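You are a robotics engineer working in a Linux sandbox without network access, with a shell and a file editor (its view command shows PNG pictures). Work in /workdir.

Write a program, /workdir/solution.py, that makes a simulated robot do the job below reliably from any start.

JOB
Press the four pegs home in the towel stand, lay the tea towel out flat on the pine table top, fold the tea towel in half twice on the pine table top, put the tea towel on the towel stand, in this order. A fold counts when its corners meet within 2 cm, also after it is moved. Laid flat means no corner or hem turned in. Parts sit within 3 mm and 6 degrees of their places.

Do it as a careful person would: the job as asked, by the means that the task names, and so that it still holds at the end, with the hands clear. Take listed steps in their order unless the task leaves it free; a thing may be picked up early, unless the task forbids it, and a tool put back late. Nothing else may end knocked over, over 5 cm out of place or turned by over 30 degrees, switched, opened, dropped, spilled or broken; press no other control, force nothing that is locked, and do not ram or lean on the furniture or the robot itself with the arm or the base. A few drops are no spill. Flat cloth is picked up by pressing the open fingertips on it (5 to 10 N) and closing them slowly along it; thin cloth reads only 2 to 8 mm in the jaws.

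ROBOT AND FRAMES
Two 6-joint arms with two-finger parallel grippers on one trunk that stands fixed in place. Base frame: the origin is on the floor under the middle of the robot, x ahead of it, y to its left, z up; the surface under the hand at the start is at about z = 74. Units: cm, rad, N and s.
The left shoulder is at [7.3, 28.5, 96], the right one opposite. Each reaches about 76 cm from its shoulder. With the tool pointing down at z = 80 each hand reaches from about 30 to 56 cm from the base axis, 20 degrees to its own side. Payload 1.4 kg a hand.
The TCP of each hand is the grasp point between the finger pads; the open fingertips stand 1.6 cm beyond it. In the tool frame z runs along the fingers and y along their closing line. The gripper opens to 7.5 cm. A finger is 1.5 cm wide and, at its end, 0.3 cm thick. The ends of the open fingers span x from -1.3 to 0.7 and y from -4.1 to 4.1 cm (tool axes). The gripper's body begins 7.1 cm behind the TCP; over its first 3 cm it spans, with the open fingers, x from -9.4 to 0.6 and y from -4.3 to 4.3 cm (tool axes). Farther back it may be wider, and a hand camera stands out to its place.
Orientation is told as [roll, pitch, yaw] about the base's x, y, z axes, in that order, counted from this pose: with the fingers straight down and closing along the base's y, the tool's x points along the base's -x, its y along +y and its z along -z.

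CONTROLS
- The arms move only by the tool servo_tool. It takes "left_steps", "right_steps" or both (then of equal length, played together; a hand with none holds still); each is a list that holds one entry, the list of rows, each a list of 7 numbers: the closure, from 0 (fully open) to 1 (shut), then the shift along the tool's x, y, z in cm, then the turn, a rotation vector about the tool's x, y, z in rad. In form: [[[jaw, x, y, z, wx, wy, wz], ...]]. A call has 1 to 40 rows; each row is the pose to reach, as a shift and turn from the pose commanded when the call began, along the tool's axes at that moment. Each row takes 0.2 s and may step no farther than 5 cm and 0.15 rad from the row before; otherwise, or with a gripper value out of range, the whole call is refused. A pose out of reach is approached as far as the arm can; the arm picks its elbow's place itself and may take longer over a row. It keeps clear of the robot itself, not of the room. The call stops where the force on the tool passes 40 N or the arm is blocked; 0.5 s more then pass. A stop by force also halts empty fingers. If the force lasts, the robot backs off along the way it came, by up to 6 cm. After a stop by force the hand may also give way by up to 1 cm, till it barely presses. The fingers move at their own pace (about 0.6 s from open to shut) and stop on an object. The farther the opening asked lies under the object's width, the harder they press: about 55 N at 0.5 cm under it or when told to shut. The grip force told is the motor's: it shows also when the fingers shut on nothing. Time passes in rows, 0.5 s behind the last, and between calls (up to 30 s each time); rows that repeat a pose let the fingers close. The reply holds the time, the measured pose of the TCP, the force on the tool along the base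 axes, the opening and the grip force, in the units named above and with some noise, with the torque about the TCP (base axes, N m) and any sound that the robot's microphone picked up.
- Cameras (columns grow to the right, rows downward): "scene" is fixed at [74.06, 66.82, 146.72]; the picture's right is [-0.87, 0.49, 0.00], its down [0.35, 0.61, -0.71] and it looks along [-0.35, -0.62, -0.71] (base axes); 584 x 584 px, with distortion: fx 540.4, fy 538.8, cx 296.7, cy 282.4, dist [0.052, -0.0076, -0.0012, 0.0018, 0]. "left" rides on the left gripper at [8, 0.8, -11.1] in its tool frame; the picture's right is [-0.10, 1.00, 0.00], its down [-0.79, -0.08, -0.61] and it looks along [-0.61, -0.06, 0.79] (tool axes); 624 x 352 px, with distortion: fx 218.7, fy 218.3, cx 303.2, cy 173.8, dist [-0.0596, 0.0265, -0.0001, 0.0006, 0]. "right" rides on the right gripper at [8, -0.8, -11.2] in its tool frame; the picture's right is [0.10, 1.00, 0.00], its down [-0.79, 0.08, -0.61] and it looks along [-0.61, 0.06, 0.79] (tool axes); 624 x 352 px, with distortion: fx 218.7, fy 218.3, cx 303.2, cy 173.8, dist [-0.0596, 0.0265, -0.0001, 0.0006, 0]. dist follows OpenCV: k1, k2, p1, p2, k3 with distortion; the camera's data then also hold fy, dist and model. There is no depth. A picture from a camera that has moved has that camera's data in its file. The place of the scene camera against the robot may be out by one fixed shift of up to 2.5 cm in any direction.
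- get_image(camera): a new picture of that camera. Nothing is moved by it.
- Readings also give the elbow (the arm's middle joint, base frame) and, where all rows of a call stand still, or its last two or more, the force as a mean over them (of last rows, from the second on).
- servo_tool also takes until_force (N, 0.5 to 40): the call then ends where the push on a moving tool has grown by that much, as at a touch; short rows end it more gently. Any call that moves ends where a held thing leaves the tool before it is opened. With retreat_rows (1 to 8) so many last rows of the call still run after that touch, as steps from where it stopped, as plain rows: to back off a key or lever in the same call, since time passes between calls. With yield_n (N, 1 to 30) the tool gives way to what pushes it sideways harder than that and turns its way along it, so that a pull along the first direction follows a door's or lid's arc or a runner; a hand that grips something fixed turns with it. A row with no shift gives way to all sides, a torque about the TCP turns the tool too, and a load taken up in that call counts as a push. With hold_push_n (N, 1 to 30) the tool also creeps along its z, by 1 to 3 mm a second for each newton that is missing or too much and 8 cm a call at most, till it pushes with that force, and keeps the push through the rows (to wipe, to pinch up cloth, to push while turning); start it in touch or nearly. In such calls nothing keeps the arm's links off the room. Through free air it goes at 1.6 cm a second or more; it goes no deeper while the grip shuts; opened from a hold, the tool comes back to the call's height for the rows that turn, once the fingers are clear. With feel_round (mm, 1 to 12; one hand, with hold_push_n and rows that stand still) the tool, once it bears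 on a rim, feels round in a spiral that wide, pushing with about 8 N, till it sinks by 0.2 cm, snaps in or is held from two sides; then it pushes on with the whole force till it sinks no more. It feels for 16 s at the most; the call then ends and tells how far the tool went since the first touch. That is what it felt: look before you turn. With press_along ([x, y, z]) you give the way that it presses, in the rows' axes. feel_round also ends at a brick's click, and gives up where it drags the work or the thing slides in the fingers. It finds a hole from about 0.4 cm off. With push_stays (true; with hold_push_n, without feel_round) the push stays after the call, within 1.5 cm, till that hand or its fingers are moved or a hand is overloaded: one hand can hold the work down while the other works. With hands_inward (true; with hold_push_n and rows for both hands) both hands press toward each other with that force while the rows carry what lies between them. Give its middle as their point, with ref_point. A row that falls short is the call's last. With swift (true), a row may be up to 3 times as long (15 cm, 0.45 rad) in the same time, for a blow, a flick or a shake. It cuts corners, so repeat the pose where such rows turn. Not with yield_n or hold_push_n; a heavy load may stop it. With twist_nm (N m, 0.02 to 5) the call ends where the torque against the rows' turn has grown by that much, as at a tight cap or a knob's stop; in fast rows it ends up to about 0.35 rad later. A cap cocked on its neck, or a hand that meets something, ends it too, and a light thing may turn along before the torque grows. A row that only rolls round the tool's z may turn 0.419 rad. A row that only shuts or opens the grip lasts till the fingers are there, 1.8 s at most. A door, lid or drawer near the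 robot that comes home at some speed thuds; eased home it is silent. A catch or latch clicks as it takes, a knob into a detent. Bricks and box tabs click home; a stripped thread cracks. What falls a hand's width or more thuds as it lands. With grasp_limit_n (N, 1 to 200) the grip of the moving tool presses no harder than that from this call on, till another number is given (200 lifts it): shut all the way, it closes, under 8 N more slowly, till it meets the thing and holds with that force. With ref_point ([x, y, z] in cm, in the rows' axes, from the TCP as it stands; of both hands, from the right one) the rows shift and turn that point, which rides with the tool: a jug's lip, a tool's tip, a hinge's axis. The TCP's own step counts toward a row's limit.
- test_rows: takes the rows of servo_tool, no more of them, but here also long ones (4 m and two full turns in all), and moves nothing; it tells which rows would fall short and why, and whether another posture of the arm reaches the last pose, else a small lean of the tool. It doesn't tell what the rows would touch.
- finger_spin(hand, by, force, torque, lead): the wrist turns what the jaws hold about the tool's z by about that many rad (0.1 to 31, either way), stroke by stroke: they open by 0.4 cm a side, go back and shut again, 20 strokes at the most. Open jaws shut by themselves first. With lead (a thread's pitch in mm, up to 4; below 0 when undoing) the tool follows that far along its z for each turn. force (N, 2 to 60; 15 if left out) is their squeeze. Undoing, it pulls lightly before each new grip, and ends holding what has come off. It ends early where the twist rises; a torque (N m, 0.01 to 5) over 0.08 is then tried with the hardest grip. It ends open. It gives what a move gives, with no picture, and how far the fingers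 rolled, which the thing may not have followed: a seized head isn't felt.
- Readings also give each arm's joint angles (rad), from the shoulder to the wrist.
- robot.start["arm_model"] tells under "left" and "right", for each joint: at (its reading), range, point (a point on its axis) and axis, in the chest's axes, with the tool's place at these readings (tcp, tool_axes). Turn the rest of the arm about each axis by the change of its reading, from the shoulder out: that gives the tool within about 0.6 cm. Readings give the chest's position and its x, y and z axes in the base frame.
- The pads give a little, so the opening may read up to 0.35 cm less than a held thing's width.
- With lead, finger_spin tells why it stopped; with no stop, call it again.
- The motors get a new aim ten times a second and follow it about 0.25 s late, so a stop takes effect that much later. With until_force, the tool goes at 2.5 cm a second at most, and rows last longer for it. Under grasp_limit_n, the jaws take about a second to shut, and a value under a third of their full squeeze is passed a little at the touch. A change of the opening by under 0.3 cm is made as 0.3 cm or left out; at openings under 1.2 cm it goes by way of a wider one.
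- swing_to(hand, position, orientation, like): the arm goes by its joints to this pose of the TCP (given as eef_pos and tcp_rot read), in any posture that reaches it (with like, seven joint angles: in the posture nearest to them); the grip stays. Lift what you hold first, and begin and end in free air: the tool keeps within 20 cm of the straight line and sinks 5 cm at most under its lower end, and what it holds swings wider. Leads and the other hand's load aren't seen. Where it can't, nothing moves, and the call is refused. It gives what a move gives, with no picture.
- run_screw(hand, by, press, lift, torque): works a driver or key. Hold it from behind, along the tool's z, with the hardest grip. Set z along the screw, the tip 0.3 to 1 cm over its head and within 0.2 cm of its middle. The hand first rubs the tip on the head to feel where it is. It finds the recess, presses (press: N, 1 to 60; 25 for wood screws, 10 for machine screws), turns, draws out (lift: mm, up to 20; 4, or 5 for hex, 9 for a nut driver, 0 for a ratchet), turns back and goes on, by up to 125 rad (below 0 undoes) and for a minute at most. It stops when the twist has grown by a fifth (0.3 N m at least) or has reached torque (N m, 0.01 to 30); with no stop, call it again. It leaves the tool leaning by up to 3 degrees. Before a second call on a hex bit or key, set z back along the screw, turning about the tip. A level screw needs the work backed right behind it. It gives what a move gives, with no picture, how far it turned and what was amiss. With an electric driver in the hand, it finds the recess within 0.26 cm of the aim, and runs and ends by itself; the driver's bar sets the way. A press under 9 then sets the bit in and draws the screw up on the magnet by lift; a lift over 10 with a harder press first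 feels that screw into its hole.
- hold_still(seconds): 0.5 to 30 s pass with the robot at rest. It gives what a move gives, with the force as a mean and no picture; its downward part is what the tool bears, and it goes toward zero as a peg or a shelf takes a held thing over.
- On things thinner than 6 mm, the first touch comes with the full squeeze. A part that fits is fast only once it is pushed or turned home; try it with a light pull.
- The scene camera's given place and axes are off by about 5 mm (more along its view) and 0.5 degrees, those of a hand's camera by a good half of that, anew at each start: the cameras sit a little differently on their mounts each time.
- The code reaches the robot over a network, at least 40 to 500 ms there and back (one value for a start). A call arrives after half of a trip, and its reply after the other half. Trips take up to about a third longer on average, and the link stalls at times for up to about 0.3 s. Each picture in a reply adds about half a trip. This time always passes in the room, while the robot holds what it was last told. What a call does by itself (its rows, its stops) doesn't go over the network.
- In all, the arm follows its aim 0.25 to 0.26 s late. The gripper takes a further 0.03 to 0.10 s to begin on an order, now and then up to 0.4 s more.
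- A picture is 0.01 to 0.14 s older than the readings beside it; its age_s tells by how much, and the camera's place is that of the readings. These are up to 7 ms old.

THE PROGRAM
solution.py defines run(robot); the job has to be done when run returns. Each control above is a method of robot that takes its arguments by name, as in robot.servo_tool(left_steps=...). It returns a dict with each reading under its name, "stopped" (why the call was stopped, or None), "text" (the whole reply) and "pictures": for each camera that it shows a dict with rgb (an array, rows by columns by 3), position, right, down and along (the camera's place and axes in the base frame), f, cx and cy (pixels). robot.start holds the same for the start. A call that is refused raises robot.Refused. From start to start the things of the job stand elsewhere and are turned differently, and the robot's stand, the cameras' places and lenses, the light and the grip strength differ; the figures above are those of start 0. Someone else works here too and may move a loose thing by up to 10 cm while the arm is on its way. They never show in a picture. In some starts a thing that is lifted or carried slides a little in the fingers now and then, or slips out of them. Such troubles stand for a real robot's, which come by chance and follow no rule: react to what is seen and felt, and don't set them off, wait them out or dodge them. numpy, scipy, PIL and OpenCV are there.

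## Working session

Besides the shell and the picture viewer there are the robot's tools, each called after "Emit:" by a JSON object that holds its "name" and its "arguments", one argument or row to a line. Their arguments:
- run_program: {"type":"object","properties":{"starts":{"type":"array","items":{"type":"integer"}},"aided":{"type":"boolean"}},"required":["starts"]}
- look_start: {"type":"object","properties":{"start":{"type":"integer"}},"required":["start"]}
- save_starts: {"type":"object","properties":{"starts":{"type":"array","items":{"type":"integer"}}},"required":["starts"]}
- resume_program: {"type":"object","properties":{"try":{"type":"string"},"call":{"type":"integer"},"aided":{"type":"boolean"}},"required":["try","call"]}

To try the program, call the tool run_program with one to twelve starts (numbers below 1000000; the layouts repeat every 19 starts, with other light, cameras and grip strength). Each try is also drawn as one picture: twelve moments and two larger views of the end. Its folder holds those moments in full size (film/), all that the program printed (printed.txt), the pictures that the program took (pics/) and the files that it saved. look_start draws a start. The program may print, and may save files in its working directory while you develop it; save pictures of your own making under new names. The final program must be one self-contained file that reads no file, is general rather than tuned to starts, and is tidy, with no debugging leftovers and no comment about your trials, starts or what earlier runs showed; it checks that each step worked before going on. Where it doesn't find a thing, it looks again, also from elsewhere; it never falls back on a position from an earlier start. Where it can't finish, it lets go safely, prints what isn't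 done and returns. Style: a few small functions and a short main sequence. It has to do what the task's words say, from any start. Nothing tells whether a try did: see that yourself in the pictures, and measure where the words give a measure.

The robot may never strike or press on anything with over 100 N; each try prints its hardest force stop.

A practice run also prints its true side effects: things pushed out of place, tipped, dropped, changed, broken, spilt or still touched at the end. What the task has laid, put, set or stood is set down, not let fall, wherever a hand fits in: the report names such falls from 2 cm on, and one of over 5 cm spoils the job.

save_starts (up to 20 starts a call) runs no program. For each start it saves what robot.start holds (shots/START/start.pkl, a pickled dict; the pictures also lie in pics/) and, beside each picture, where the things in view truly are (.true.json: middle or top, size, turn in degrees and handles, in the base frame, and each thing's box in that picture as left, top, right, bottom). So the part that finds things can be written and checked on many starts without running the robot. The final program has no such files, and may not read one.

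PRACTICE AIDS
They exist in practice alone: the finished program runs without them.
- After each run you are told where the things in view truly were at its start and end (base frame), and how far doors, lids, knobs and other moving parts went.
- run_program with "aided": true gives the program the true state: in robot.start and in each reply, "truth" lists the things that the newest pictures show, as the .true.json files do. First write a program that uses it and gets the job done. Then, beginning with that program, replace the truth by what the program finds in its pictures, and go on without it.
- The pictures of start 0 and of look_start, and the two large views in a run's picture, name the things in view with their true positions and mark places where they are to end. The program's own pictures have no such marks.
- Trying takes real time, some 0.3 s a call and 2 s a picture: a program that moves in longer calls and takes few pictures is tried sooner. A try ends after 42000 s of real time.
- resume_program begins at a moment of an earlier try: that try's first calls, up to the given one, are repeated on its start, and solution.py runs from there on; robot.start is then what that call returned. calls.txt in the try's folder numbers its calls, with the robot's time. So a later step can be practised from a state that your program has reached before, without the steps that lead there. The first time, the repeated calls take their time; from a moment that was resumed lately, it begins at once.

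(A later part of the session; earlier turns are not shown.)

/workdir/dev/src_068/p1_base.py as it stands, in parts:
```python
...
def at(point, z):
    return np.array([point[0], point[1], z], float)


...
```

Emit:
{"name": "run_program", "arguments": {
  "starts": [0,1,2,3,4,5,6,8,9,10,11,12],
  "aided": true
}}

```text
start 0: the program ran to its end; ended at 647 s after 418 calls; force stops 0; side effects: none; picture: runs/090_start0/film.png
truly, at the start (base frame, cm): towel stand middle [47.8, 27.0, 74.8], turned -93.0 degrees; pine peg middle [35.9, -19.9, 77.4], turned -88.0 degrees; pine peg middle [36.2, -25.0, 77.4], turned -88.0 degrees; pine peg middle [36.4, -30.2, 77.4], turned -88.0 degrees; pine peg middle [36.6, -35.4, 77.4], turned -88.0 degrees; tea towel middle [58.4, -30.1, 75.2], its own corners [[44.1, -16.2, 74.1], [46.0, -40.5, 74.1], [71.2, -42.8, 74.1], [70.9, -19.5, 74.1]], 48% lying open; pine table top top [69.5, 40.0, 74.0], turned -90.0 degrees; towel stand top [47.8, 27.0, 75.7], turned -93.0 degrees; peg tray middle [36.3, -27.6, 74.6], turned -88.0 degrees
truly, at the end (base frame, cm): towel stand middle [47.8, 27.1, 74.8], turned -93.0 degrees; pine peg middle [59.3, 14.2, 77.5], turned -38.0 degrees; pine peg middle [34.9, 15.6, 77.5], turned -43.0 degrees; pine peg middle [60.7, 38.5, 77.5], turned 2.0 degrees; pine peg middle [36.3, 40.0, 77.5], turned 29.0 degrees; tea towel middle [48.6, 27.6, 76.5], its own corners [[37.0, 27.3, 76.5], [36.2, 27.4, 75.8], [36.4, 27.8, 75.9], [37.8, 28.2, 76.2]], 26% lying open; pine table top top [69.5, 40.0, 74.0], turned -90.0 degrees; towel stand top [47.8, 27.1, 75.7], turned -93.0 degrees; peg tray middle [36.3, -27.6, 74.6], turned -88.0 degrees
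real s 1431

start 1: the program ran to its end; ended at 287 s after 196 calls; force stops 3, the hardest at 40 N; side effects: none; picture: runs/090_start1/film.png
truly, at the start (base frame, cm): towel stand middle [51.6, 34.0, 74.8], turned -111.0 degrees; pine peg middle [37.6, -23.8, 77.4], turned -94.0 degrees; pine peg middle [37.2, -29.0, 77.4], turned -94.0 degrees; pine peg middle [36.9, -34.2, 77.4], turned -94.0 degrees; pine peg middle [36.5, -39.4, 77.4], turned -94.0 degrees; tea towel middle [58.4, -30.1, 75.2], its own corners [[44.1, -16.2, 74.1], [46.0, -40.5, 74.1], [71.2, -42.8, 74.1], [70.9, -19.5, 74.1]], 48% lying open; pine table top top [69.5, 40.0, 74.0], turned -90.0 degrees; towel stand top [51.6, 34.0, 75.7], turned -111.0 degrees; peg tray middle [37.1, -31.6, 74.6], turned -94.0 degrees
truly, at the end (base frame, cm): towel stand middle [51.0, 33.9, 74.8], turned -110.0 degrees; pine peg middle [66.7, 41.1, 77.5], turned -8.0 degrees; pine peg middle [38.7, -2.1, 74.9], turned -127.0 degrees; pine peg middle [38.1, -7.0, 74.9], turned -37.0 degrees; pine peg middle [36.5, -39.4, 77.4], turned -94.0 degrees; tea towel middle [58.4, -30.1, 75.2], its own corners [[44.1, -16.2, 74.1], [46.0, -40.5, 74.1], [71.2, -42.8, 74.1], [70.9, -19.5, 74.1]], 48% lying open; pine table top top [69.5, 40.0, 74.0], turned -90.0 degrees; towel stand top [51.0, 33.9, 75.7], turned -110.0 degrees; peg tray middle [37.1, -31.6, 74.6], turned -94.0 degrees
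<run_path>.Trouble: the peg is not in the fingers
real s 343

start 2: the program ran to its end; ended at 616 s after 365 calls; force stops 0; side effects: tea towel is still touched; picture: runs/090_start2/film.png
truly, at the start (base frame, cm): towel stand middle [49.7, 41.4, 74.8], turned -82.0 degrees; pine peg middle [37.3, -19.6, 77.4], turned -95.0 degrees; pine peg middle [36.9, -24.8, 77.4], turned -95.0 degrees; pine peg middle [36.5, -30.0, 77.4], turned -95.0 degrees; pine peg middle [36.0, -35.2, 77.4], turned -95.0 degrees; tea towel middle [58.4, -30.1, 75.2], its own corners [[44.1, -16.2, 74.1], [46.0, -40.5, 74.1], [71.2, -42.8, 74.1], [70.9, -19.5, 74.1]], 48% lying open; pine table top top [69.5, 40.0, 74.0], turned -90.0 degrees; towel stand top [49.7, 41.4, 75.7], turned -82.0 degrees; peg tray middle [36.7, -27.4, 74.6], turned -95.0 degrees
truly, at the end (base frame, cm): towel stand middle [49.6, 41.4, 74.8], turned -82.0 degrees; pine peg middle [63.3, 30.9, 77.5], turned -20.0 degrees; pine peg middle [60.0, 55.1, 77.5], turned 15.0 degrees; pine peg middle [39.1, 27.6, 77.5], turned -4.0 degrees; tea towel middle [45.3, 1.4, 77.1], its own corners [[41.5, -10.6, 86.4], [33.0, -0.8, 75.0], [33.1, -0.7, 75.1], [41.5, -9.0, 86.8]], 29% lying open; pine table top top [69.5, 40.0, 74.0], turned -90.0 degrees; peg tray middle [36.7, -27.4, 74.6], turned -95.0 degrees
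<run_path>.Trouble: the towel's lower half does not come to lie on the table
real s 1491

start 3: the program ran to its end; ended at 455 s after 332 calls; force stops 0; side effects: tea towel is still touched; picture: runs/090_start3/film.png
truly, at the start (base frame, cm): towel stand middle [51.1, 34.1, 74.8], turned -65.0 degrees; pine peg middle [35.9, -23.3, 77.4], turned -89.0 degrees; pine peg middle [36.0, -28.5, 77.4], turned -89.0 degrees; pine peg middle [36.1, -33.7, 77.4], turned -89.0 degrees; pine peg middle [36.2, -38.9, 77.4], turned -89.0 degrees; tea towel middle [58.4, -30.0, 75.2], its own corners [[44.1, -16.1, 74.1], [46.0, -40.4, 74.1], [71.2, -42.7, 74.1], [70.9, -19.5, 74.1]], 48% lying open; pine table top top [69.5, 40.0, 74.0], turned -90.0 degrees; towel stand top [51.1, 34.1, 75.7], turned -65.0 degrees; peg tray middle [36.1, -31.1, 74.6], turned -89.0 degrees
truly, at the end (base frame, cm): towel stand middle [50.9, 34.1, 74.8], turned -65.0 degrees; pine peg middle [67.2, 28.3, 77.5], turned -20.0 degrees; pine peg middle [56.8, 50.4, 77.5], turned 9.0 degrees; pine peg middle [45.1, 17.9, 77.5], turned -16.0 degrees; pine peg middle [34.7, 40.0, 77.5], turned 29.0 degrees; tea towel middle [46.8, -6.9, 74.4], its own corners [[30.9, -4.8, 76.3], [59.8, -16.4, 76.0], [58.6, -21.1, 74.1], [29.7, -8.2, 77.1]], 49% lying open; pine table top top [69.5, 40.0, 74.0], turned -90.0 degrees; towel stand top [50.9, 34.1, 75.7], turned -65.0 degrees; peg tray middle [36.1, -31.1, 74.6], turned -89.0 degrees
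<run_path>.Trouble: a corner of the towel is not to be seen
real s 979

start 4: the program ran to its end; ended at 588 s after 407 calls; force stops 0; side effects: none; picture: runs/090_start4/film.png
truly, at the start (base frame, cm): towel stand middle [52.1, 24.2, 74.8], turned -116.0 degrees; pine peg middle [36.4, -20.9, 77.4], turned -86.0 degrees; pine peg middle [36.8, -26.1, 77.4], turned -86.0 degrees; pine peg middle [37.2, -31.3, 77.4], turned -86.0 degrees; pine peg middle [37.5, -36.5, 77.4], turned -86.0 degrees; tea towel middle [58.4, -30.1, 75.2], its own corners [[44.1, -16.2, 74.1], [46.0, -40.5, 74.1], [71.2, -42.8, 74.1], [70.9, -19.5, 74.1]], 48% lying open; pine table top top [69.5, 40.0, 74.0], turned -90.0 degrees; towel stand top [52.1, 24.2, 75.7], turned -116.0 degrees; peg tray middle [37.0, -28.7, 74.6], turned -86.0 degrees
truly, at the end (base frame, cm): towel stand middle [51.9, 24.2, 74.8], turned -116.0 degrees; pine peg middle [46.4, 40.6, 77.5], turned -5.0 degrees; pine peg middle [68.3, 29.7, 77.5], turned -13.0 degrees; pine peg middle [57.4, 7.8, 77.5], turned -15.0 degrees; pine peg middle [35.5, 18.7, 77.5], turned -8.0 degrees; tea towel middle [53.9, 25.5, 76.5], its own corners [[42.4, 29.7, 76.5], [42.0, 28.5, 75.8], [42.0, 29.1, 75.8], [43.3, 30.4, 76.3]], 26% lying open; pine table top top [69.5, 40.0, 74.0], turned -90.0 degrees; towel stand top [51.9, 24.2, 75.7], turned -116.0 degrees; peg tray middle [37.0, -28.7, 74.6], turned -86.0 degrees
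real s 1346

start 5: the program ran to its end; ended at 632 s after 418 calls; force stops 0; side effects: none; picture: runs/090_start5/film.png
truly, at the start (base frame, cm): towel stand middle [49.5, 34.2, 74.8], turned -69.0 degrees; pine peg middle [38.3, -23.5, 77.4], turned -93.0 degrees; pine peg middle [38.0, -28.7, 77.4], turned -93.0 degrees; pine peg middle [37.7, -33.9, 77.4], turned -93.0 degrees; pine peg middle [37.4, -39.1, 77.4], turned -93.0 degrees; tea towel middle [58.4, -30.1, 75.2], its own corners [[44.1, -16.2, 74.1], [46.0, -40.5, 74.1], [71.2, -42.8, 74.1], [70.9, -19.5, 74.1]], 48% lying open; pine table top top [69.5, 40.0, 74.0], turned -90.0 degrees; towel stand top [49.5, 34.2, 75.7], turned -69.0 degrees; peg tray middle [37.8, -31.3, 74.6], turned -93.0 degrees
truly, at the end (base frame, cm): towel stand middle [49.3, 34.1, 74.8], turned -69.0 degrees; pine peg middle [65.1, 27.0, 77.5], turned -24.0 degrees; pine peg middle [56.5, 49.9, 77.5], turned 6.0 degrees; pine peg middle [42.2, 18.6, 77.5], turned -20.0 degrees; pine peg middle [33.6, 41.2, 77.5], turned 32.0 degrees; tea towel middle [51.1, 36.0, 76.2], its own corners [[39.6, 33.0, 76.1], [38.9, 30.2, 76.3], [39.1, 30.5, 76.4], [40.9, 36.2, 76.1]], 29% lying open; pine table top top [69.5, 40.0, 74.0], turned -90.0 degrees; towel stand top [49.3, 34.1, 75.7], turned -69.0 degrees; peg tray middle [37.8, -31.3, 74.6], turned -93.0 degrees
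real s 1458

start 6: the program ran to its end; ended at 671 s after 408 calls; force stops 0; side effects: none; picture: runs/090_start6/film.png
truly, at the start (base frame, cm): towel stand middle [50.0, 33.9, 74.8], turned -97.0 degrees; pine peg middle [35.8, -19.5, 77.4], turned -89.0 degrees; pine peg middle [35.9, -24.7, 77.4], turned -89.0 degrees; pine peg middle [36.0, -29.9, 77.4], turned -89.0 degrees; pine peg middle [36.0, -35.1, 77.4], turned -89.0 degrees; tea towel middle [58.4, -30.1, 75.2], its own corners [[44.1, -16.2, 74.1], [46.0, -40.5, 74.1], [71.2, -42.8, 74.1], [70.9, -19.5, 74.1]], 48% lying open; pine table top top [69.5, 40.0, 74.0], turned -90.0 degrees; towel stand top [50.0, 33.9, 75.7], turned -97.0 degrees; peg tray middle [35.9, -27.3, 74.6], turned -89.0 degrees
truly, at the end (base frame, cm): towel stand middle [49.8, 33.8, 74.8], turned -96.0 degrees; pine peg middle [39.0, 47.3, 77.5], turned 3.0 degrees; pine peg middle [63.3, 44.6, 77.5], turned -2.0 degrees; pine peg middle [60.6, 20.4, 77.5], turned -17.0 degrees; pine peg middle [36.3, 23.1, 77.5], turned -7.0 degrees; tea towel middle [51.0, 34.5, 76.4], its own corners [[38.9, 34.4, 76.5], [38.6, 33.9, 75.8], [38.2, 34.5, 75.9], [39.8, 35.5, 76.2]], 27% lying open; pine table top top [69.5, 40.0, 74.0], turned -90.0 degrees; towel stand top [49.8, 33.8, 75.7], turned -96.0 degrees; peg tray middle [35.9, -27.3, 74.6], turned -89.0 degrees
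real s 1434

start 8: the program ran to its end; ended at 544 s after 401 calls; force stops 0; side effects: none; picture: runs/090_start8/film.png
truly, at the start (base frame, cm): towel stand middle [50.2, 30.3, 74.8], turned -72.0 degrees; pine peg middle [37.4, -20.1, 77.4], turned -91.0 degrees; pine peg middle [37.3, -25.3, 77.4], turned -91.0 degrees; pine peg middle [37.3, -30.5, 77.4], turned -91.0 degrees; pine peg middle [37.2, -35.7, 77.4], turned -91.0 degrees; tea towel middle [58.4, -30.1, 75.2], its own corners [[44.1, -16.2, 74.1], [46.0, -40.5, 74.1], [71.2, -42.8, 74.1], [70.9, -19.5, 74.1]], 48% lying open; pine table top top [69.5, 40.0, 74.0], turned -90.0 degrees; towel stand top [50.2, 30.3, 75.7], turned -72.0 degrees; peg tray middle [37.3, -27.9, 74.6], turned -91.0 degrees
truly, at the end (base frame, cm): towel stand middle [49.9, 30.3, 74.8], turned -73.0 degrees; pine peg middle [57.9, 45.6, 77.5], turned -9.0 degrees; pine peg middle [65.2, 22.3, 77.5], turned -25.0 degrees; pine peg middle [41.9, 15.0, 77.5], turned -31.0 degrees; pine peg middle [34.6, 38.3, 77.5], turned 23.0 degrees; tea towel middle [49.5, 32.5, 76.4], its own corners [[39.1, 26.7, 76.5], [40.4, 26.9, 75.8], [38.4, 26.3, 76.1], [39.2, 27.4, 76.4]], 27% lying open; pine table top top [69.5, 40.0, 74.0], turned -90.0 degrees; towel stand top [49.9, 30.3, 75.7], turned -73.0 degrees; peg tray middle [37.3, -27.9, 74.6], turned -91.0 degrees
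real s 1262

start 9: the program ran to its end; ended at 577 s after 408 calls; force stops 0; side effects: none; picture: runs/090_start9/film.png
truly, at the start (base frame, cm): towel stand middle [50.0, 35.6, 74.8], turned -95.0 degrees; pine peg middle [37.8, -24.1, 77.4], turned -89.0 degrees; pine peg middle [37.9, -29.3, 77.4], turned -89.0 degrees; pine peg middle [38.0, -34.5, 77.4], turned -89.0 degrees; pine peg middle [38.1, -39.7, 77.4], turned -89.0 degrees; tea towel middle [58.4, -30.1, 75.2], its own corners [[44.1, -16.2, 74.1], [46.0, -40.5, 74.1], [71.2, -42.8, 74.1], [70.9, -19.5, 74.1]], 48% lying open; pine table top top [69.5, 40.0, 74.0], turned -90.0 degrees; towel stand top [50.0, 35.6, 75.7], turned -95.0 degrees; peg tray middle [37.9, -31.9, 74.6], turned -89.0 degrees
truly, at the end (base frame, cm): towel stand middle [50.0, 35.6, 74.8], turned -95.0 degrees; pine peg middle [61.0, 22.4, 77.5], turned -27.0 degrees; pine peg middle [63.2, 46.7, 77.5], turned 3.0 degrees; pine peg middle [36.7, 24.5, 77.5], turned 1.0 degrees; pine peg middle [38.9, 48.8, 77.5], turned 41.0 degrees; tea towel middle [50.0, 36.3, 76.7], its own corners [[38.8, 36.8, 76.4], [38.6, 35.7, 75.8], [38.5, 36.6, 76.0], [39.4, 37.8, 76.1]], 22% lying open; pine table top top [69.5, 40.0, 74.0], turned -90.0 degrees; towel stand top [50.0, 35.6, 75.7], turned -95.0 degrees; peg tray middle [37.9, -32.0, 74.6], turned -89.0 degrees
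real s 1307

start 10: the program ran to its end; ended at 442 s after 343 calls; force stops 0; side effects: tea towel is still touched; picture: runs/090_start10/film.png
truly, at the start (base frame, cm): towel stand middle [51.4, 29.5, 74.8], turned -75.0 degrees; pine peg middle [36.8, -19.6, 77.4], turned -87.0 degrees; pine peg middle [37.1, -24.8, 77.4], turned -87.0 degrees; pine peg middle [37.3, -30.0, 77.4], turned -87.0 degrees; pine peg middle [37.6, -35.2, 77.4], turned -87.0 degrees; tea towel middle [58.4, -30.1, 75.2], its own corners [[44.1, -16.2, 74.1], [46.0, -40.5, 74.1], [71.2, -42.8, 74.1], [70.9, -19.5, 74.1]], 48% lying open; pine table top top [69.5, 40.0, 74.0], turned -90.0 degrees; towel stand top [51.4, 29.5, 75.7], turned -75.0 degrees; peg tray middle [37.2, -27.4, 74.6], turned -87.0 degrees
truly, at the end (base frame, cm): towel stand middle [51.2, 29.5, 74.8], turned -74.0 degrees; pine peg middle [42.8, 14.4, 77.5], turned -42.0 degrees; pine peg middle [66.3, 21.1, 77.5], turned -25.0 degrees; pine peg middle [59.6, 44.6, 77.5], turned 12.0 degrees; pine peg middle [36.1, 37.9, 77.5], turned 27.0 degrees; tea towel middle [46.5, -8.7, 74.4], its own corners [[28.3, -14.8, 74.1], [59.4, -22.1, 74.1], [59.1, -21.4, 74.1], [30.0, -10.4, 76.9]], 51% lying open; pine table top top [69.5, 40.0, 74.0], turned -90.0 degrees; towel stand top [51.2, 29.5, 75.7], turned -74.0 degrees; peg tray middle [37.2, -27.4, 74.6], turned -87.0 degrees
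<run_path>.Trouble: a corner of the towel is not to be seen
real s 945

start 11: the program ran to its end; ended at 704 s after 416 calls; force stops 0; side effects: none; picture: runs/090_start11/film.png
truly, at the start (base frame, cm): towel stand middle [51.5, 37.4, 74.8], turned -100.0 degrees; pine peg middle [36.8, -21.0, 77.4], turned -94.0 degrees; pine peg middle [36.4, -26.2, 77.4], turned -94.0 degrees; pine peg middle [36.1, -31.4, 77.4], turned -94.0 degrees; pine peg middle [35.8, -36.5, 77.4], turned -94.0 degrees; tea towel middle [58.4, -30.1, 75.2], its own corners [[44.1, -16.2, 74.1], [46.0, -40.5, 74.1], [71.2, -42.8, 74.1], [70.9, -19.5, 74.1]], 48% lying open; pine table top top [69.5, 40.0, 74.0], turned -90.0 degrees; towel stand top [51.5, 37.4, 75.7], turned -100.0 degrees; peg tray middle [36.3, -28.8, 74.6], turned -94.0 degrees
truly, at the end (base frame, cm): towel stand middle [51.4, 37.3, 74.8], turned -100.0 degrees; pine peg middle [41.6, 51.5, 77.5], turned 6.0 degrees; pine peg middle [65.6, 47.1, 77.5], turned -2.0 degrees; pine peg middle [61.1, 23.1, 77.5], turned -25.0 degrees; pine peg middle [37.1, 27.5, 77.5], turned 6.0 degrees; tea towel middle [55.3, 36.0, 76.7], its own corners [[40.8, 38.0, 75.9], [56.3, 25.1, 76.5], [41.2, 38.2, 75.8], [41.6, 36.9, 76.0]], 30% lying open; pine table top top [69.5, 40.0, 74.0], turned -90.0 degrees; towel stand top [51.4, 37.3, 75.7], turned -100.0 degrees; peg tray middle [36.3, -28.8, 74.6], turned -94.0 degrees
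real s 1472

start 12: the program ran to its end; ended at 457 s after 268 calls; force stops 0; side effects: tea towel is still touched; picture: runs/090_start12/film.png
truly, at the start (base frame, cm): towel stand middle [51.6, 34.6, 74.8], turned -71.0 degrees; pine peg middle [36.3, -24.1, 77.4], turned -87.0 degrees; pine peg middle [36.5, -29.3, 77.4], turned -87.0 degrees; pine peg middle [36.7, -34.5, 77.4], turned -87.0 degrees; pine peg middle [37.0, -39.7, 77.4], turned -87.0 degrees; tea towel middle [58.4, -30.1, 75.2], its own corners [[44.1, -16.2, 74.1], [46.0, -40.5, 74.1], [71.2, -42.8, 74.1], [70.9, -19.5, 74.1]], 48% lying open; pine table top top [69.5, 40.0, 74.0], turned -90.0 degrees; towel stand top [51.6, 34.6, 75.7], turned -71.0 degrees; peg tray middle [36.6, -31.9, 74.6], turned -87.0 degrees
truly, at the end (base frame, cm): towel stand middle [51.6, 34.6, 74.8], turned -71.0 degrees; pine peg middle [59.3, 50.1, 77.5], turned 5.0 degrees; pine peg middle [67.1, 27.0, 77.5], turned -14.0 degrees; pine peg middle [44.0, 19.1, 77.5], turned -10.0 degrees; pine peg middle [36.1, 42.2, 77.5], turned 33.0 degrees; tea towel middle [48.7, -8.0, 74.6], its own corners [[31.0, -6.4, 76.2], [59.2, -18.5, 77.2], [59.3, -22.9, 74.1], [29.6, -7.3, 74.2]], 47% lying open; pine table top top [69.5, 40.0, 74.0], turned -90.0 degrees; towel stand top [51.6, 34.6, 75.7], turned -71.0 degrees; peg tray middle [36.6, -31.9, 74.6], turned -87.0 degrees
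<run_path>.Trouble: right hand out of reach, approached as far as the arm can: row 1 (row 1: the arm can't take that pose from this posture; short by 
real s 1002
```

```bash
cd /workdir; cat > dev/su.py <<'E'
# su.py RUN: one line per start
import sys,glob,json,numpy as np
def g(v): return '['+' '.join(map(g,v))+']' if isinstance(v,list) else '%.1f'%v
for d in sorted(glob.glob('/workdir/runs/'+sys.argv[1]+'*'),key=lambda x:int(x.split('start')[-1])):
    L=[json.loads(l) for l in open(d+'/data.jsonl')]; o=[]
    for j in L:
        k=j['kind']
        if k=='flat': o.append(('F' if j['ok'] else 'notF')+'%.1f/%.1f'%(j['sides'][0],min(j['sides'][1],j['sides'][3])))
        if k=='iron1': o.append('AD'+g(j['AD'])+' BC'+g(j['BC']))
        if k=='face': o.append('w%.2f z'%j['w']+g([q[2] for q in j['jaws']]))
        if k=='fold2': o.append('f2 %.1f '%j['worst']+g(j['miss']))
        if k=='iron2': o.append('i%.1f'%j['w1'])
        if k=='end': o.append('END %.1f '%j['worst']+g(j['centre'][:2]))
    print(d.split('start')[-1],' '.join(o))
E
python3 dev/su.py 090
```

```text
0 F33.8/39.7 AD[-0.7 -0.5 0.4] BC[0.7 0.6 1.6] w0.27 z[-2.3 -1.9] f2 1.6 [[0.7 0.5 0.8] [0.1 -0.1 -0.1] [-0.1 0.1 0.1] [0.5 1.4 0.3]] i1.5 w0.41 z[-2.0 -1.7 -2.0 -1.3] i1.8 END 1.8 [0.7 0.3]
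1 
2 F33.0/39.2 AD[-1.3 -0.6 0.3] BC[0.6 1.0 0.2] w0.24 z[-2.3 -2.0]
3 F33.5/39.5 AD[3.9 -1.9 0.2] BC[4.9 0.1 1.9] w0.18 z[0.7 -1.4]
4 F33.7/39.4 AD[-0.4 -0.5 0.4] BC[1.2 0.2 0.9] w0.25 z[-2.4 -2.1] f2 2.0 [[-0.1 0.7 0.7] [0.2 -0.1 -0.1] [-0.2 0.1 0.1] [-0.5 1.6 0.5]] i2.0 w0.40 z[-2.5 -1.3 -2.1 -2.0] i2.4 END 2.4 [1.7 1.3]
5 F33.2/39.0 AD[-2.6 -1.3 0.1] BC[1.4 0.2 0.2] w0.21 z[-2.7 -2.3] f2 5.0 [[-1.2 1.6 -0.1] [0.1 0.1 -0.2] [-0.1 -0.1 0.2] [-2.0 4.5 -1.0]] i5.1 w0.34 z[-2.2 -2.1 -2.3 -0.3] i6.3 END 6.3 [1.3 1.8]
6 F33.1/39.5 AD[-0.6 -0.2 0.3] BC[0.8 0.5 0.7] w0.26 z[-2.5 -1.9] f2 2.5 [[0.2 0.9 0.6] [0.3 -0.2 -0.1] [-0.3 0.2 0.1] [0.0 2.2 0.2]] i2.4 w0.41 z[-2.7 -2.0 -2.8 -1.8] i2.0 END 2.0 [1.0 0.4]
8 F33.4/39.6 AD[-0.5 -0.3 0.1] BC[1.5 0.7 1.3] w0.26 z[-2.0 -1.7] f2 1.4 [[0.5 0.5 0.5] [0.2 -0.0 -0.1] [-0.2 0.0 0.1] [0.3 1.3 0.2]] i1.3 w0.42 z[-3.1 -1.1 -3.3 -2.6] i2.1 END 2.1 [-0.4 1.6]
9 F33.5/38.5 AD[-0.2 -0.3 0.1] BC[0.7 0.5 0.4] w0.27 z[-2.6 -2.4] f2 1.8 [[-0.2 0.7 0.4] [0.3 -0.2 -0.1] [-0.3 0.2 0.1] [-0.6 1.3 0.2]] i1.8 w0.42 z[-3.1 -2.0 -2.6 -2.7] i2.3 END 2.3 [-0.6 0.8]
10 F33.6/39.5 AD[-4.3 -3.0 0.3] BC[1.5 0.8 2.3] w0.22 z[-1.7]
11 F33.4/39.7 AD[0.5 1.0 0.2] BC[-0.4 2.5 0.0] w0.25 z[-2.7 -1.5] f2 2.3 [[-0.8 0.7 0.2] [1.0 -0.5 0.2] [-1.0 0.5 -0.2] [0.4 0.3 0.2]] i2.4 w0.31 z[-2.3 0.7 -1.7 -1.3] AD[-0.0 1.4 -0.1] BC[5.0 -19.4 0.7] END 20.2 [3.8 -1.0]
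12 F33.8/39.6
```

```bash
cd /workdir; grep -v "   fit" runs/090_start1/log.txt | sed -n '3,34p' | cut -c1-215; for s in 2 3 5 10 11 12; do echo == $s; grep -E "width|!!|span" runs/090_start$s/log.txt | grep -v snap | cut -c1-190 | tail -6; done
```

```text
  40.6 c26 p10 carried 1.64 [true [39.7, -4.3, 80.0] tilt 1 inhand [0.4, -0.0, 1.6] tohole ]
  59.7 c40 p15 held [2.15, 0.06, 3.51] 36 [true [39.6, -4.0, 80.0] tilt 1 inhand [1.1, 0.5, 0.6] tohole ]
  68.8 c46 p18 peck [-0.49, -0.67, 0.0] foot [0.55, 0.48, 0.13] hole [0.06, -0.19, 0.13] land [-0.33, 0.31, 0.13] 1.64 [true [67.8, 41.8, 78.7] tilt 1 inhand [1.7, -0.0, 0.3] tohole [-0.37, -0.75]]
  72.5 c48 p19 peck [-0.22, -0.07, 0.0] foot [0.08, -0.18, 0.07] hole [-0.13, -0.25, 0.07] land [-0.29, 0.31, 0.07] 1.64 [true [67.6, 41.2, 78.7] tilt 1 inhand [1.5, 0.0, 0.4] tohole [-0.17, -0.15]]
  76.3 c50 p20 peck [-0.66, 0.0, 0.0] foot [0.32, -0.2, 0.03] hole [-0.34, -0.2, 0.03] land [0.03, 0.32, 0.03] 1.64 [true [67.8, 41.1, 78.7] tilt 1 inhand [1.5, -0.1, 0.3] tohole [-0.57, -0.05]]
  80.0 c52 p21 peck [-0.45, -0.06, 0.0] foot [0.03, -0.24, 0.07] hole [-0.42, -0.3, 0.07] land [-0.06, 0.28, 0.07] 1.64 [true [67.6, 41.1, 78.7] tilt 1 inhand [1.4, -0.0, 0.4] tohole [-0.37, -0.05]]
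  83.7 c54 p22 peck [0.02, 0.06, 0.0] foot [-0.39, -0.33, -0.1] hole [-0.37, -0.27, -0.1] land [-0.19, 0.24, -0.1] 1.64 [true [67.2, 41.0, 78.6] tilt 1 inhand [1.4, -0.1, 0.4] tohole [0.03, 0.05]]
  86.2 c55 p22   !! servo_tool snap None
  88.0 c56 p22 press 13 -1.74 -1.19
  88.0 c56 p22 home [-0.98, -0.16, -1.06]
  91.3 c59 p23 DONE [true [66.7, 41.1, 77.5] tilt 1 inhand [3.4, -0.4, 6.7] tohole [0.0, 0.12]]
 109.8 c72 p27 carried 1.64 [true [39.5, -4.2, 80.4] tilt 0 inhand [0.3, 0.0, 1.2] tohole ]
 128.6 c86 p32 held [0.87, 0.14, 3.92] 14 [true [39.5, -3.9, 80.3] tilt 1 inhand [0.7, 0.6, 0.9] tohole ]
 136.3 c91 p34   !! servo_tool None stopped in row 6 (left hand): the force on the tool passed its limit at 40 N (the readings are from after the stop); the commanded pose is now the measured one
 138.0 c93 p35 peck [3.17, 0.68, 0.0] foot [-1.32, 0.76, -0.42] hole [1.84, 1.44, -0.42] land [-1.94, 0.86, -0.42] 1.64 [true [56.9, 19.0, 78.7] tilt 1 inhand [2.2, 0.3, 0.2] tohole [1.42, -0.8]]
 139.7 c94 p35   !! servo_tool None stopped in row 2 (left hand): the force on the tool passed its limit at 40 N (the readings are from after the stop); the commanded pose is now the measured one
 139.7 c94 p35   !! left hand out of reach, approached as far as the arm can row 1 (row 1: the arm can't take that pose from this posture; short by 1.0 cm and 0.0 rad)
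 143.7 c97 p36 carried 1.64 [true [40.6, -4.5, 82.2] tilt 6 inhand [-0.1, 0.3, 0.2] tohole ]
 149.1 c100 p36 RETRY the peg did not go into its hole
 171.6 c116 p41 held [0.85, 0.16, 4.33] 14 [true [39.5, -3.5, 80.2] tilt 1 inhand [0.7, 0.6, 1.3] tohole ]
 178.1 c121 p43   !! servo_tool None stopped in row 2 (left hand): the force on the tool passed its limit at 40 N (the readings are from after the stop); the commanded pose is now the measured one
 178.1 c121 p43   !! left hand out of reach, approached as far as the arm can row 1 (row 1: the arm can't take that pose from this posture; short by 0.5 cm and 0.0 rad)
 181.8 c124 p44 carried 1.64 [true [42.9, -5.5, 83.5] tilt 8 inhand [-1.6, 0.4, -0.1] tohole ]
 187.3 c127 p44 RETRY the peg did not go into its hole
 209.6 c143 p49 held [2.14, -0.73, 4.83] 14 [true [41.4, -3.8, 77.0] tilt 0 inhand [2.8, -0.2, 4.8] tohole ]
 209.6 c143 p49 RETRY the peg is not in the fingers
 232.8 c159 p54 held [1.95, 0.0, 4.61] 14 [true [38.6, -2.2, 74.9] tilt 90 inhand [6.4, -1.1, 5.9] tohole ]
 232.8 c159 p54 RETRY the peg is not in the fingers
 260.6 c178 p59 carried 1.64 [true [40.1, -4.4, 79.5] tilt 3 inhand [0.8, 0.1, 1.1] tohole ]
 280.0 c192 p64 held [1.61, -0.46, 4.6] 14 [true [38.7, -2.1, 74.9] tilt 90 inhand [2.5, -0.4, 6.9] tohole ]
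 280.0 c192 p64 RETRY the peg is not in the fingers
 287.1 c196 p64 Traceback (most recent call last):
== 2
 384.2 c252 p89   width [0.15, 0.21] [0.15, 0.18] 50.9 35.6
 521.6 c328 p108   width [0.6, 0.24] [0.0, 0.24] 32.4 34.1
 521.6 c328 p108   !! servo_tool None stopped in row 4 (left hand): the held thing left the tool; the commanded pose is now the measured one
 538.6 c338 p112   width [0.63, 0.24] [0.27, 0.24] 50.5 34.0
 538.6 c340 p114 span 16.24
 544.1 c341 p114   width [0.27, 0.24] [0.24, 0.24] 50.9 34.5
== 3
 297.8 c223 p79   width [0.16, 0.16] [0.15, 0.13] 34.9 54.1
== 5
 498.0 c333 p107   width [0.59, 0.21] [0.19, 0.21] 52.9 34.4
 498.0 c335 p109 span 17.53
== 10
 272.8 c219 p77   width [0.17, 0.17] [0.14, 0.17] 55.2 43.4
 328.7 c259 p91   width [0.17, 0.17] [0.14, 0.17] 55.1 43.7
 358.6 c275 p97   !! left hand out of reach, approached as far as the arm can row 1 (row 1: the arm can't take that pose from this posture; short by 0.0 cm and 0.07 rad)
 359.4 c276 p97   !! right hand out of reach, approached as far as the arm can row 1 (row 1: the arm can't take that pose from this posture; short by 0.9 cm and 0.017 rad)
== 11
 354.9 c218 p77   width [0.15, 0.12] [0.12, 0.12] 57.9 58.7
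 419.4 c255 p90   width [0.15, 0.15] [0.12, 0.15] 57.1 56.4
 557.1 c334 p111 span 16.46
 563.0 c335 p111   width [0.19, 0.25] [0.15, 0.25] 57.7 58.3
== 12
 453.6 c265 p92   !! right hand out of reach, approached as far as the arm can row 1 (row 1: the arm can't take that pose from this posture; short by 0.9 cm and 0.0 rad)
 454.7 c266 p92   !! right hand out of reach, approached as far as the arm can row 1 (row 1: the arm can't take that pose from this posture; short by 2.3 cm and 0.07 rad)
 455.7 c267 p92   !! right hand out of reach, approached as far as the arm can row 1 (row 1: the arm can't take that pose from this posture; short by 1.5 cm and 0.035 rad)
 456.8 c268 p92   !! right hand out of reach, approached as far as the arm can row 1 (row 1: the arm can't take that pose from this posture; short by 2.5 cm and 0.07 rad)
```

```bash
cd /workdir; python3 - <<'E'
import json,glob
def g(v): return '['+' '.join(map(g,v))+']' if isinstance(v,list) else '%.1f'%v
for s in (0,2,3,4,5,6,8,9,10,11):
    L=[json.loads(l) for l in open(f'runs/090_start{s}/data.jsonl')]
    i=[k for k,j in enumerate(L) if j['kind']=='fold1'][0]
    P=[j for j in L[:i] if j['kind']=='pinch'][-2:]; R=[j for j in L[:i] if j['kind']=='release']; F=[j for j in L[:i] if j['kind']=='flop'][0]; C=[j for j in L[:i] if j['kind']=='corner' and j['which'] in 'CD']
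    print(s,'n',R[0]['n'],'tries',len(C)//2,'pin',*[g(p['jaws'][0]) for p in P],'rel',*[g(r['jaws']) for r in R],'open',g(F['opened'][:2]),'back',g(F['backed']),g(L[i]['AD']),g(L[i]['BC']))
E
```

```text
0 n 100 tries 2 pin [-0.0 0.1 -0.4] [0.4 -0.4 -0.8] rel [[0.4 0.0 -1.8] [1.4 -2.7 -0.0]] [[0.8 0.1 -0.3] [0.0 -2.9 0.4]] open [[-0.8 -1.3 -0.1] [0.9 -0.3 -1.0]] back [[-1.1 -0.7 -1.4] [-0.4 -0.2 -0.3] [-0.4 -0.1 0.0] [-0.5 -0.1 0.0]] [-0.2 -0.6 0.6] [0.8 0.6 1.6]
2 n 94 tries 2 pin [0.0 0.0 -0.1] [-0.2 -0.4 -0.1] rel [[0.2 0.2 -0.0] [1.7 -2.8 -0.0]] [[0.1 -0.1 -0.1] [-0.3 -3.1 0.1]] open [[-1.0 -0.4 0.1] [0.1 -1.5 -1.3]] back [[-0.2 -0.2 -0.1] [0.0 -0.2 -0.3] [0.0 0.0 0.0] [0.0 0.0 0.0]] [1.0 -0.8 1.6] [0.8 0.9 0.2]
3 n 95 tries 1 pin [-0.5 -0.1 -0.4] [-0.6 0.0 -0.8] rel [[-0.1 0.5 -0.2] [3.3 -4.1 -2.3]] [[-0.7 0.1 -0.6] [-0.6 -2.6 0.3]] open [[0.3 -1.6 1.1] [1.2 -0.8 0.0]] back [[1.3 4.2 -2.6] [0.3 -0.3 0.0] [0.0 0.0 0.0] [0.0 0.0 0.0]] [4.1 -2.1 0.6] [4.8 0.0 2.0]
4 n 93 tries 2 pin [-0.4 -0.1 -0.9] [0.3 0.1 -0.2] rel [[-0.3 -0.1 -1.0] [1.1 -2.1 0.3]] [[-0.0 0.3 0.2] [-0.3 -2.8 0.3]] open [[-1.1 -0.9 0.6] [0.4 -0.2 -1.6]] back [[-0.7 -0.3 -1.4] [0.0 0.0 0.0] [0.0 0.0 0.0] [0.0 0.0 0.0]] [0.1 -0.6 0.8] [1.0 0.3 0.9]
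5 n 93 tries 2 pin [-0.1 0.2 -0.1] [0.3 -0.2 -0.1] rel [[0.1 0.3 0.1] [1.8 -2.8 -0.2]] [[0.1 0.3 0.2] [0.5 -2.2 0.4]] open [[-0.9 -1.9 0.5] [0.5 -1.2 -1.2]] back [[-0.5 -0.6 -0.7] [0.2 -0.3 -0.3] [0.0 0.0 0.0] [0.0 0.0 0.0]] [-1.6 -1.4 1.2] [1.5 0.3 0.2]
6 n 94 tries 2 pin [-0.5 0.1 -1.9] [0.2 -0.2 -1.1] rel [[-0.4 0.4 -2.2] [1.3 -2.8 0.2]] [[0.1 0.3 -0.8] [-0.5 -2.8 0.3]] open [[-0.7 -1.0 -0.2] [0.4 0.0 -1.7]] back [[-0.5 -0.5 -0.7] [0.4 -0.9 -1.3] [0.0 0.0 0.0] [0.0 0.0 0.0]] [-0.0 -0.5 1.6] [0.5 0.4 0.9]
8 n 91 tries 1 pin [0.5 0.1 -1.2] [-0.6 -0.2 0.2] rel [[0.8 0.3 -1.4] [1.8 -2.3 -0.1]] [[-0.2 0.0 0.3] [-0.4 -3.1 0.2]] open [[-1.3 -0.9 0.8] [1.0 0.1 -0.5]] back [[-0.6 -0.5 -1.2] [0.2 -0.4 -0.5] [0.0 0.0 0.0] [0.0 0.0 0.0]] [0.1 -0.6 1.0] [1.0 0.5 1.3]
9 n 95 tries 2 pin [-0.6 -0.1 -1.0] [0.3 -0.2 0.4] rel [[-0.4 0.2 -1.3] [1.0 -2.4 1.2]] [[0.1 0.2 0.8] [-0.3 -3.0 0.2]] open [[-1.2 0.0 0.2] [0.5 -0.4 -3.2]] back [[-1.0 -1.0 -0.6] [0.0 0.0 0.0] [0.0 0.0 0.0] [0.0 0.0 0.0]] [0.6 -0.4 0.7] [0.5 0.4 0.4]
10 n 96 tries 2 pin [-0.4 -0.0 -0.4] [-0.1 -0.2 0.0] rel [[-0.1 0.5 -0.4] [1.8 -3.4 -1.0]] [[0.1 0.2 0.2] [-0.3 -3.0 0.1]] open [[-0.4 -7.1 -0.8] [1.5 -3.0 -0.5]] back [[0.0 0.0 0.0] [-0.2 0.6 0.7] [0.0 0.0 0.0] [0.0 0.0 0.0]] [-4.2 -2.9 0.8] [1.6 0.7 2.3]
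11 n 95 tries 2 pin [1.8 -0.2 -0.3] [-0.4 -0.2 -0.1] rel [[2.5 0.2 -0.4] [0.2 -3.1 -0.3]] [[-0.5 0.1 0.0] [-0.5 -2.9 0.2]] open [[-1.5 0.2 0.4] [1.0 -0.7 -0.5]] back [[-0.6 0.0 -0.9] [0.0 0.0 0.0] [0.0 0.0 0.0] [0.0 0.0 0.0]] [1.1 0.1 1.1] [-0.3 2.9 0.0]
```

```bash
cd /workdir; cat > dev/pi.py <<'E'
import json,glob,sys
side=sys.argv[2]; k=1 if side=='right' else 0
for d in sorted(glob.glob(f'/workdir/runs/{sys.argv[1]}*'),key=lambda x:int(x.split('start')[-1])):
    L=[json.loads(l) for l in open(d+'/data.jsonl')]; o=[]
    for j in L:
        if j['kind']=='pinch' and j['side']==side and j['jaws']: o.append('n%d z%.1f x%.1f w%.2f at(%.1f %.1f %.1f) r%.1f'%(j['n'],j['jaws'][0][2],j['jaws'][0][0],j['w'],*j['at'][0],j['roll']))
        if j['kind']=='flat': o.append('F %.1f z%.1f'%(j['sides'][1 if k else 3],j['z'][k]))
    if o: print(d.split('start')[-1],' | '.join(o)[:230])
E
python3 dev/pi.py 090 right; python3 dev/pi.py 090 left
```

```text
0 n68 z-0.8 x-0.5 w0.13 at(0.5 -0.5 0.1) r2.4 | F 39.8 z0.9 | n87 z-1.5 x0.1 w0.18 at(0.1 -0.8 0.1) r2.7
2 n71 z0.1 x-0.2 w0.18 at(0.1 -0.6 0.1) r2.5 | F 39.2 z0.1 | n85 z-0.1 x0.0 w0.21 at(-0.1 -0.5 0.1) r2.6
3 n70 z-0.8 x-0.9 w0.16 at(0.6 -0.6 0.1) r2.3 | F 39.9 z0.6 | n88 z-0.4 x-0.5 w0.18 at(0.3 -0.7 0.8) r2.7
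4 n70 z-0.9 x-0.4 w0.15 at(0.3 -0.5 0.2) r2.6 | F 39.9 z0.2 | n84 z-0.9 x-0.4 w0.13 at(0.3 -0.4 0.2) r2.5
5 n69 z-0.0 x-0.5 w0.19 at(0.3 -0.6 0.2) r2.4 | F 39.0 z0.1 | n84 z-0.1 x-0.1 w0.21 at(-0.0 -0.5 0.3) r2.5
6 n70 z-1.1 x-0.2 w0.17 at(0.3 -0.4 0.2) r2.4 | F 39.6 z0.9 | n85 z-1.9 x-0.5 w0.17 at(0.1 -0.6 1.1) r2.7
8 n69 z-1.4 x0.4 w0.18 at(0.1 -0.6 0.0) r2.3 | F 40.0 z0.3 | n84 z-1.2 x0.5 w0.18 at(-0.3 -0.4 0.4) r2.5
9 n71 z-0.9 x-0.7 w0.15 at(0.8 0.1 0.3) r2.3 | F 40.0 z0.2 | n86 z-1.0 x-0.6 w0.11 at(0.5 -0.2 0.5) r2.6
10 n72 z-0.9 x-0.7 w0.17 at(0.6 -0.6 0.2) r2.2 | F 39.8 z0.5 | n87 z-0.4 x-0.4 w0.17 at(0.3 -0.5 0.6) r2.3
11 n72 z-0.9 x0.2 w0.12 at(-0.3 -0.6 0.5) r2.5 | F 39.9 z0.2 | n86 z-0.3 x1.8 w0.15 at(-1.8 -1.1 0.6) r2.6
12 n70 z-1.5 x-0.8 w0.18 at(0.5 -0.8 0.2) r2.6 | F 39.8 z0.4 | n84 z-1.5 x-0.4 w0.16 at(0.4 -0.7 0.3) r2.4
0 n73 z0.8 x-0.3 w0.00 at(0.1 -0.9 -0.2) r2.5 | n77 z-0.4 x0.1 w0.17 at(0.1 -1.1 -0.1) r2.5 | F 39.7 z0.2 | n91 z-0.4 x-0.0 w0.00 at(-0.3 -0.6 -0.1) r2.4 | n95 z-0.8 x0.4 w0.17 at(-0.2 -0.9 -0.2) r2.7
2 n76 z-0.1 x-0.5 w0.18 at(0.2 -1.0 -0.0) r2.2 | F 39.7 z0.2 | n89 z-0.1 x-0.2 w0.15 at(-0.0 -1.0 -0.0) r2.3
3 n75 z1.6 x-1.0 w0.00 at(0.6 -0.3 -0.0) r2.2 | n79 z-1.1 x-0.3 w0.16 at(0.8 -0.3 -0.1) r1.9 | F 39.5 z0.1 | n92 z-0.8 x-0.6 w0.13 at(0.8 -0.4 -0.0) r2.2
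4 n75 z0.1 x0.0 w0.17 at(-0.5 -0.8 -0.2) r2.6 | F 39.4 z0.1 | n88 z-0.2 x0.3 w0.17 at(-0.4 -0.7 -0.2) r2.8
5 n74 z0.1 x0.0 w0.17 at(-0.5 -0.7 -0.0) r2.7 | F 39.8 z0.1 | n88 z-0.1 x0.3 w0.15 at(-0.5 -0.6 0.1) r2.4
6 n75 z-0.8 x0.2 w0.17 at(0.2 -0.8 0.1) r2.5 | F 39.5 z0.3 | n89 z-1.1 x0.2 w0.19 at(0.2 -0.5 0.1) r2.5
8 n74 z-0.0 x-0.4 w0.16 at(0.2 -1.0 0.1) r2.4 | F 39.6 z0.1 | n88 z0.2 x-0.6 w0.16 at(0.3 -0.8 0.1) r2.4
9 n76 z-0.8 x0.0 w0.19 at(-0.4 -1.0 0.6) r2.4 | F 38.5 z0.7 | n90 z0.4 x0.3 w0.15 at(-0.3 -0.9 -0.0) r2.3
10 n77 z0.1 x-0.1 w0.17 at(-0.1 -1.0 0.1) r2.5 | F 39.5 z0.1 | n91 z0.0 x-0.1 w0.17 at(-0.1 -0.9 -0.0) r2.7
11 n77 z-0.2 x-0.4 w0.15 at(0.1 -0.5 0.0) r2.2 | F 39.7 z0.2 | n90 z-0.1 x-0.4 w0.15 at(0.3 -0.4 -0.0) r2.3
12 n75 z0.3 x-0.3 w0.16 at(0.2 -1.1 -0.1) r2.7 | F 39.6 z0.1 | n88 z-0.8 x0.4 w0.16 at(-0.0 -1.1 -0.2) r2.7
```

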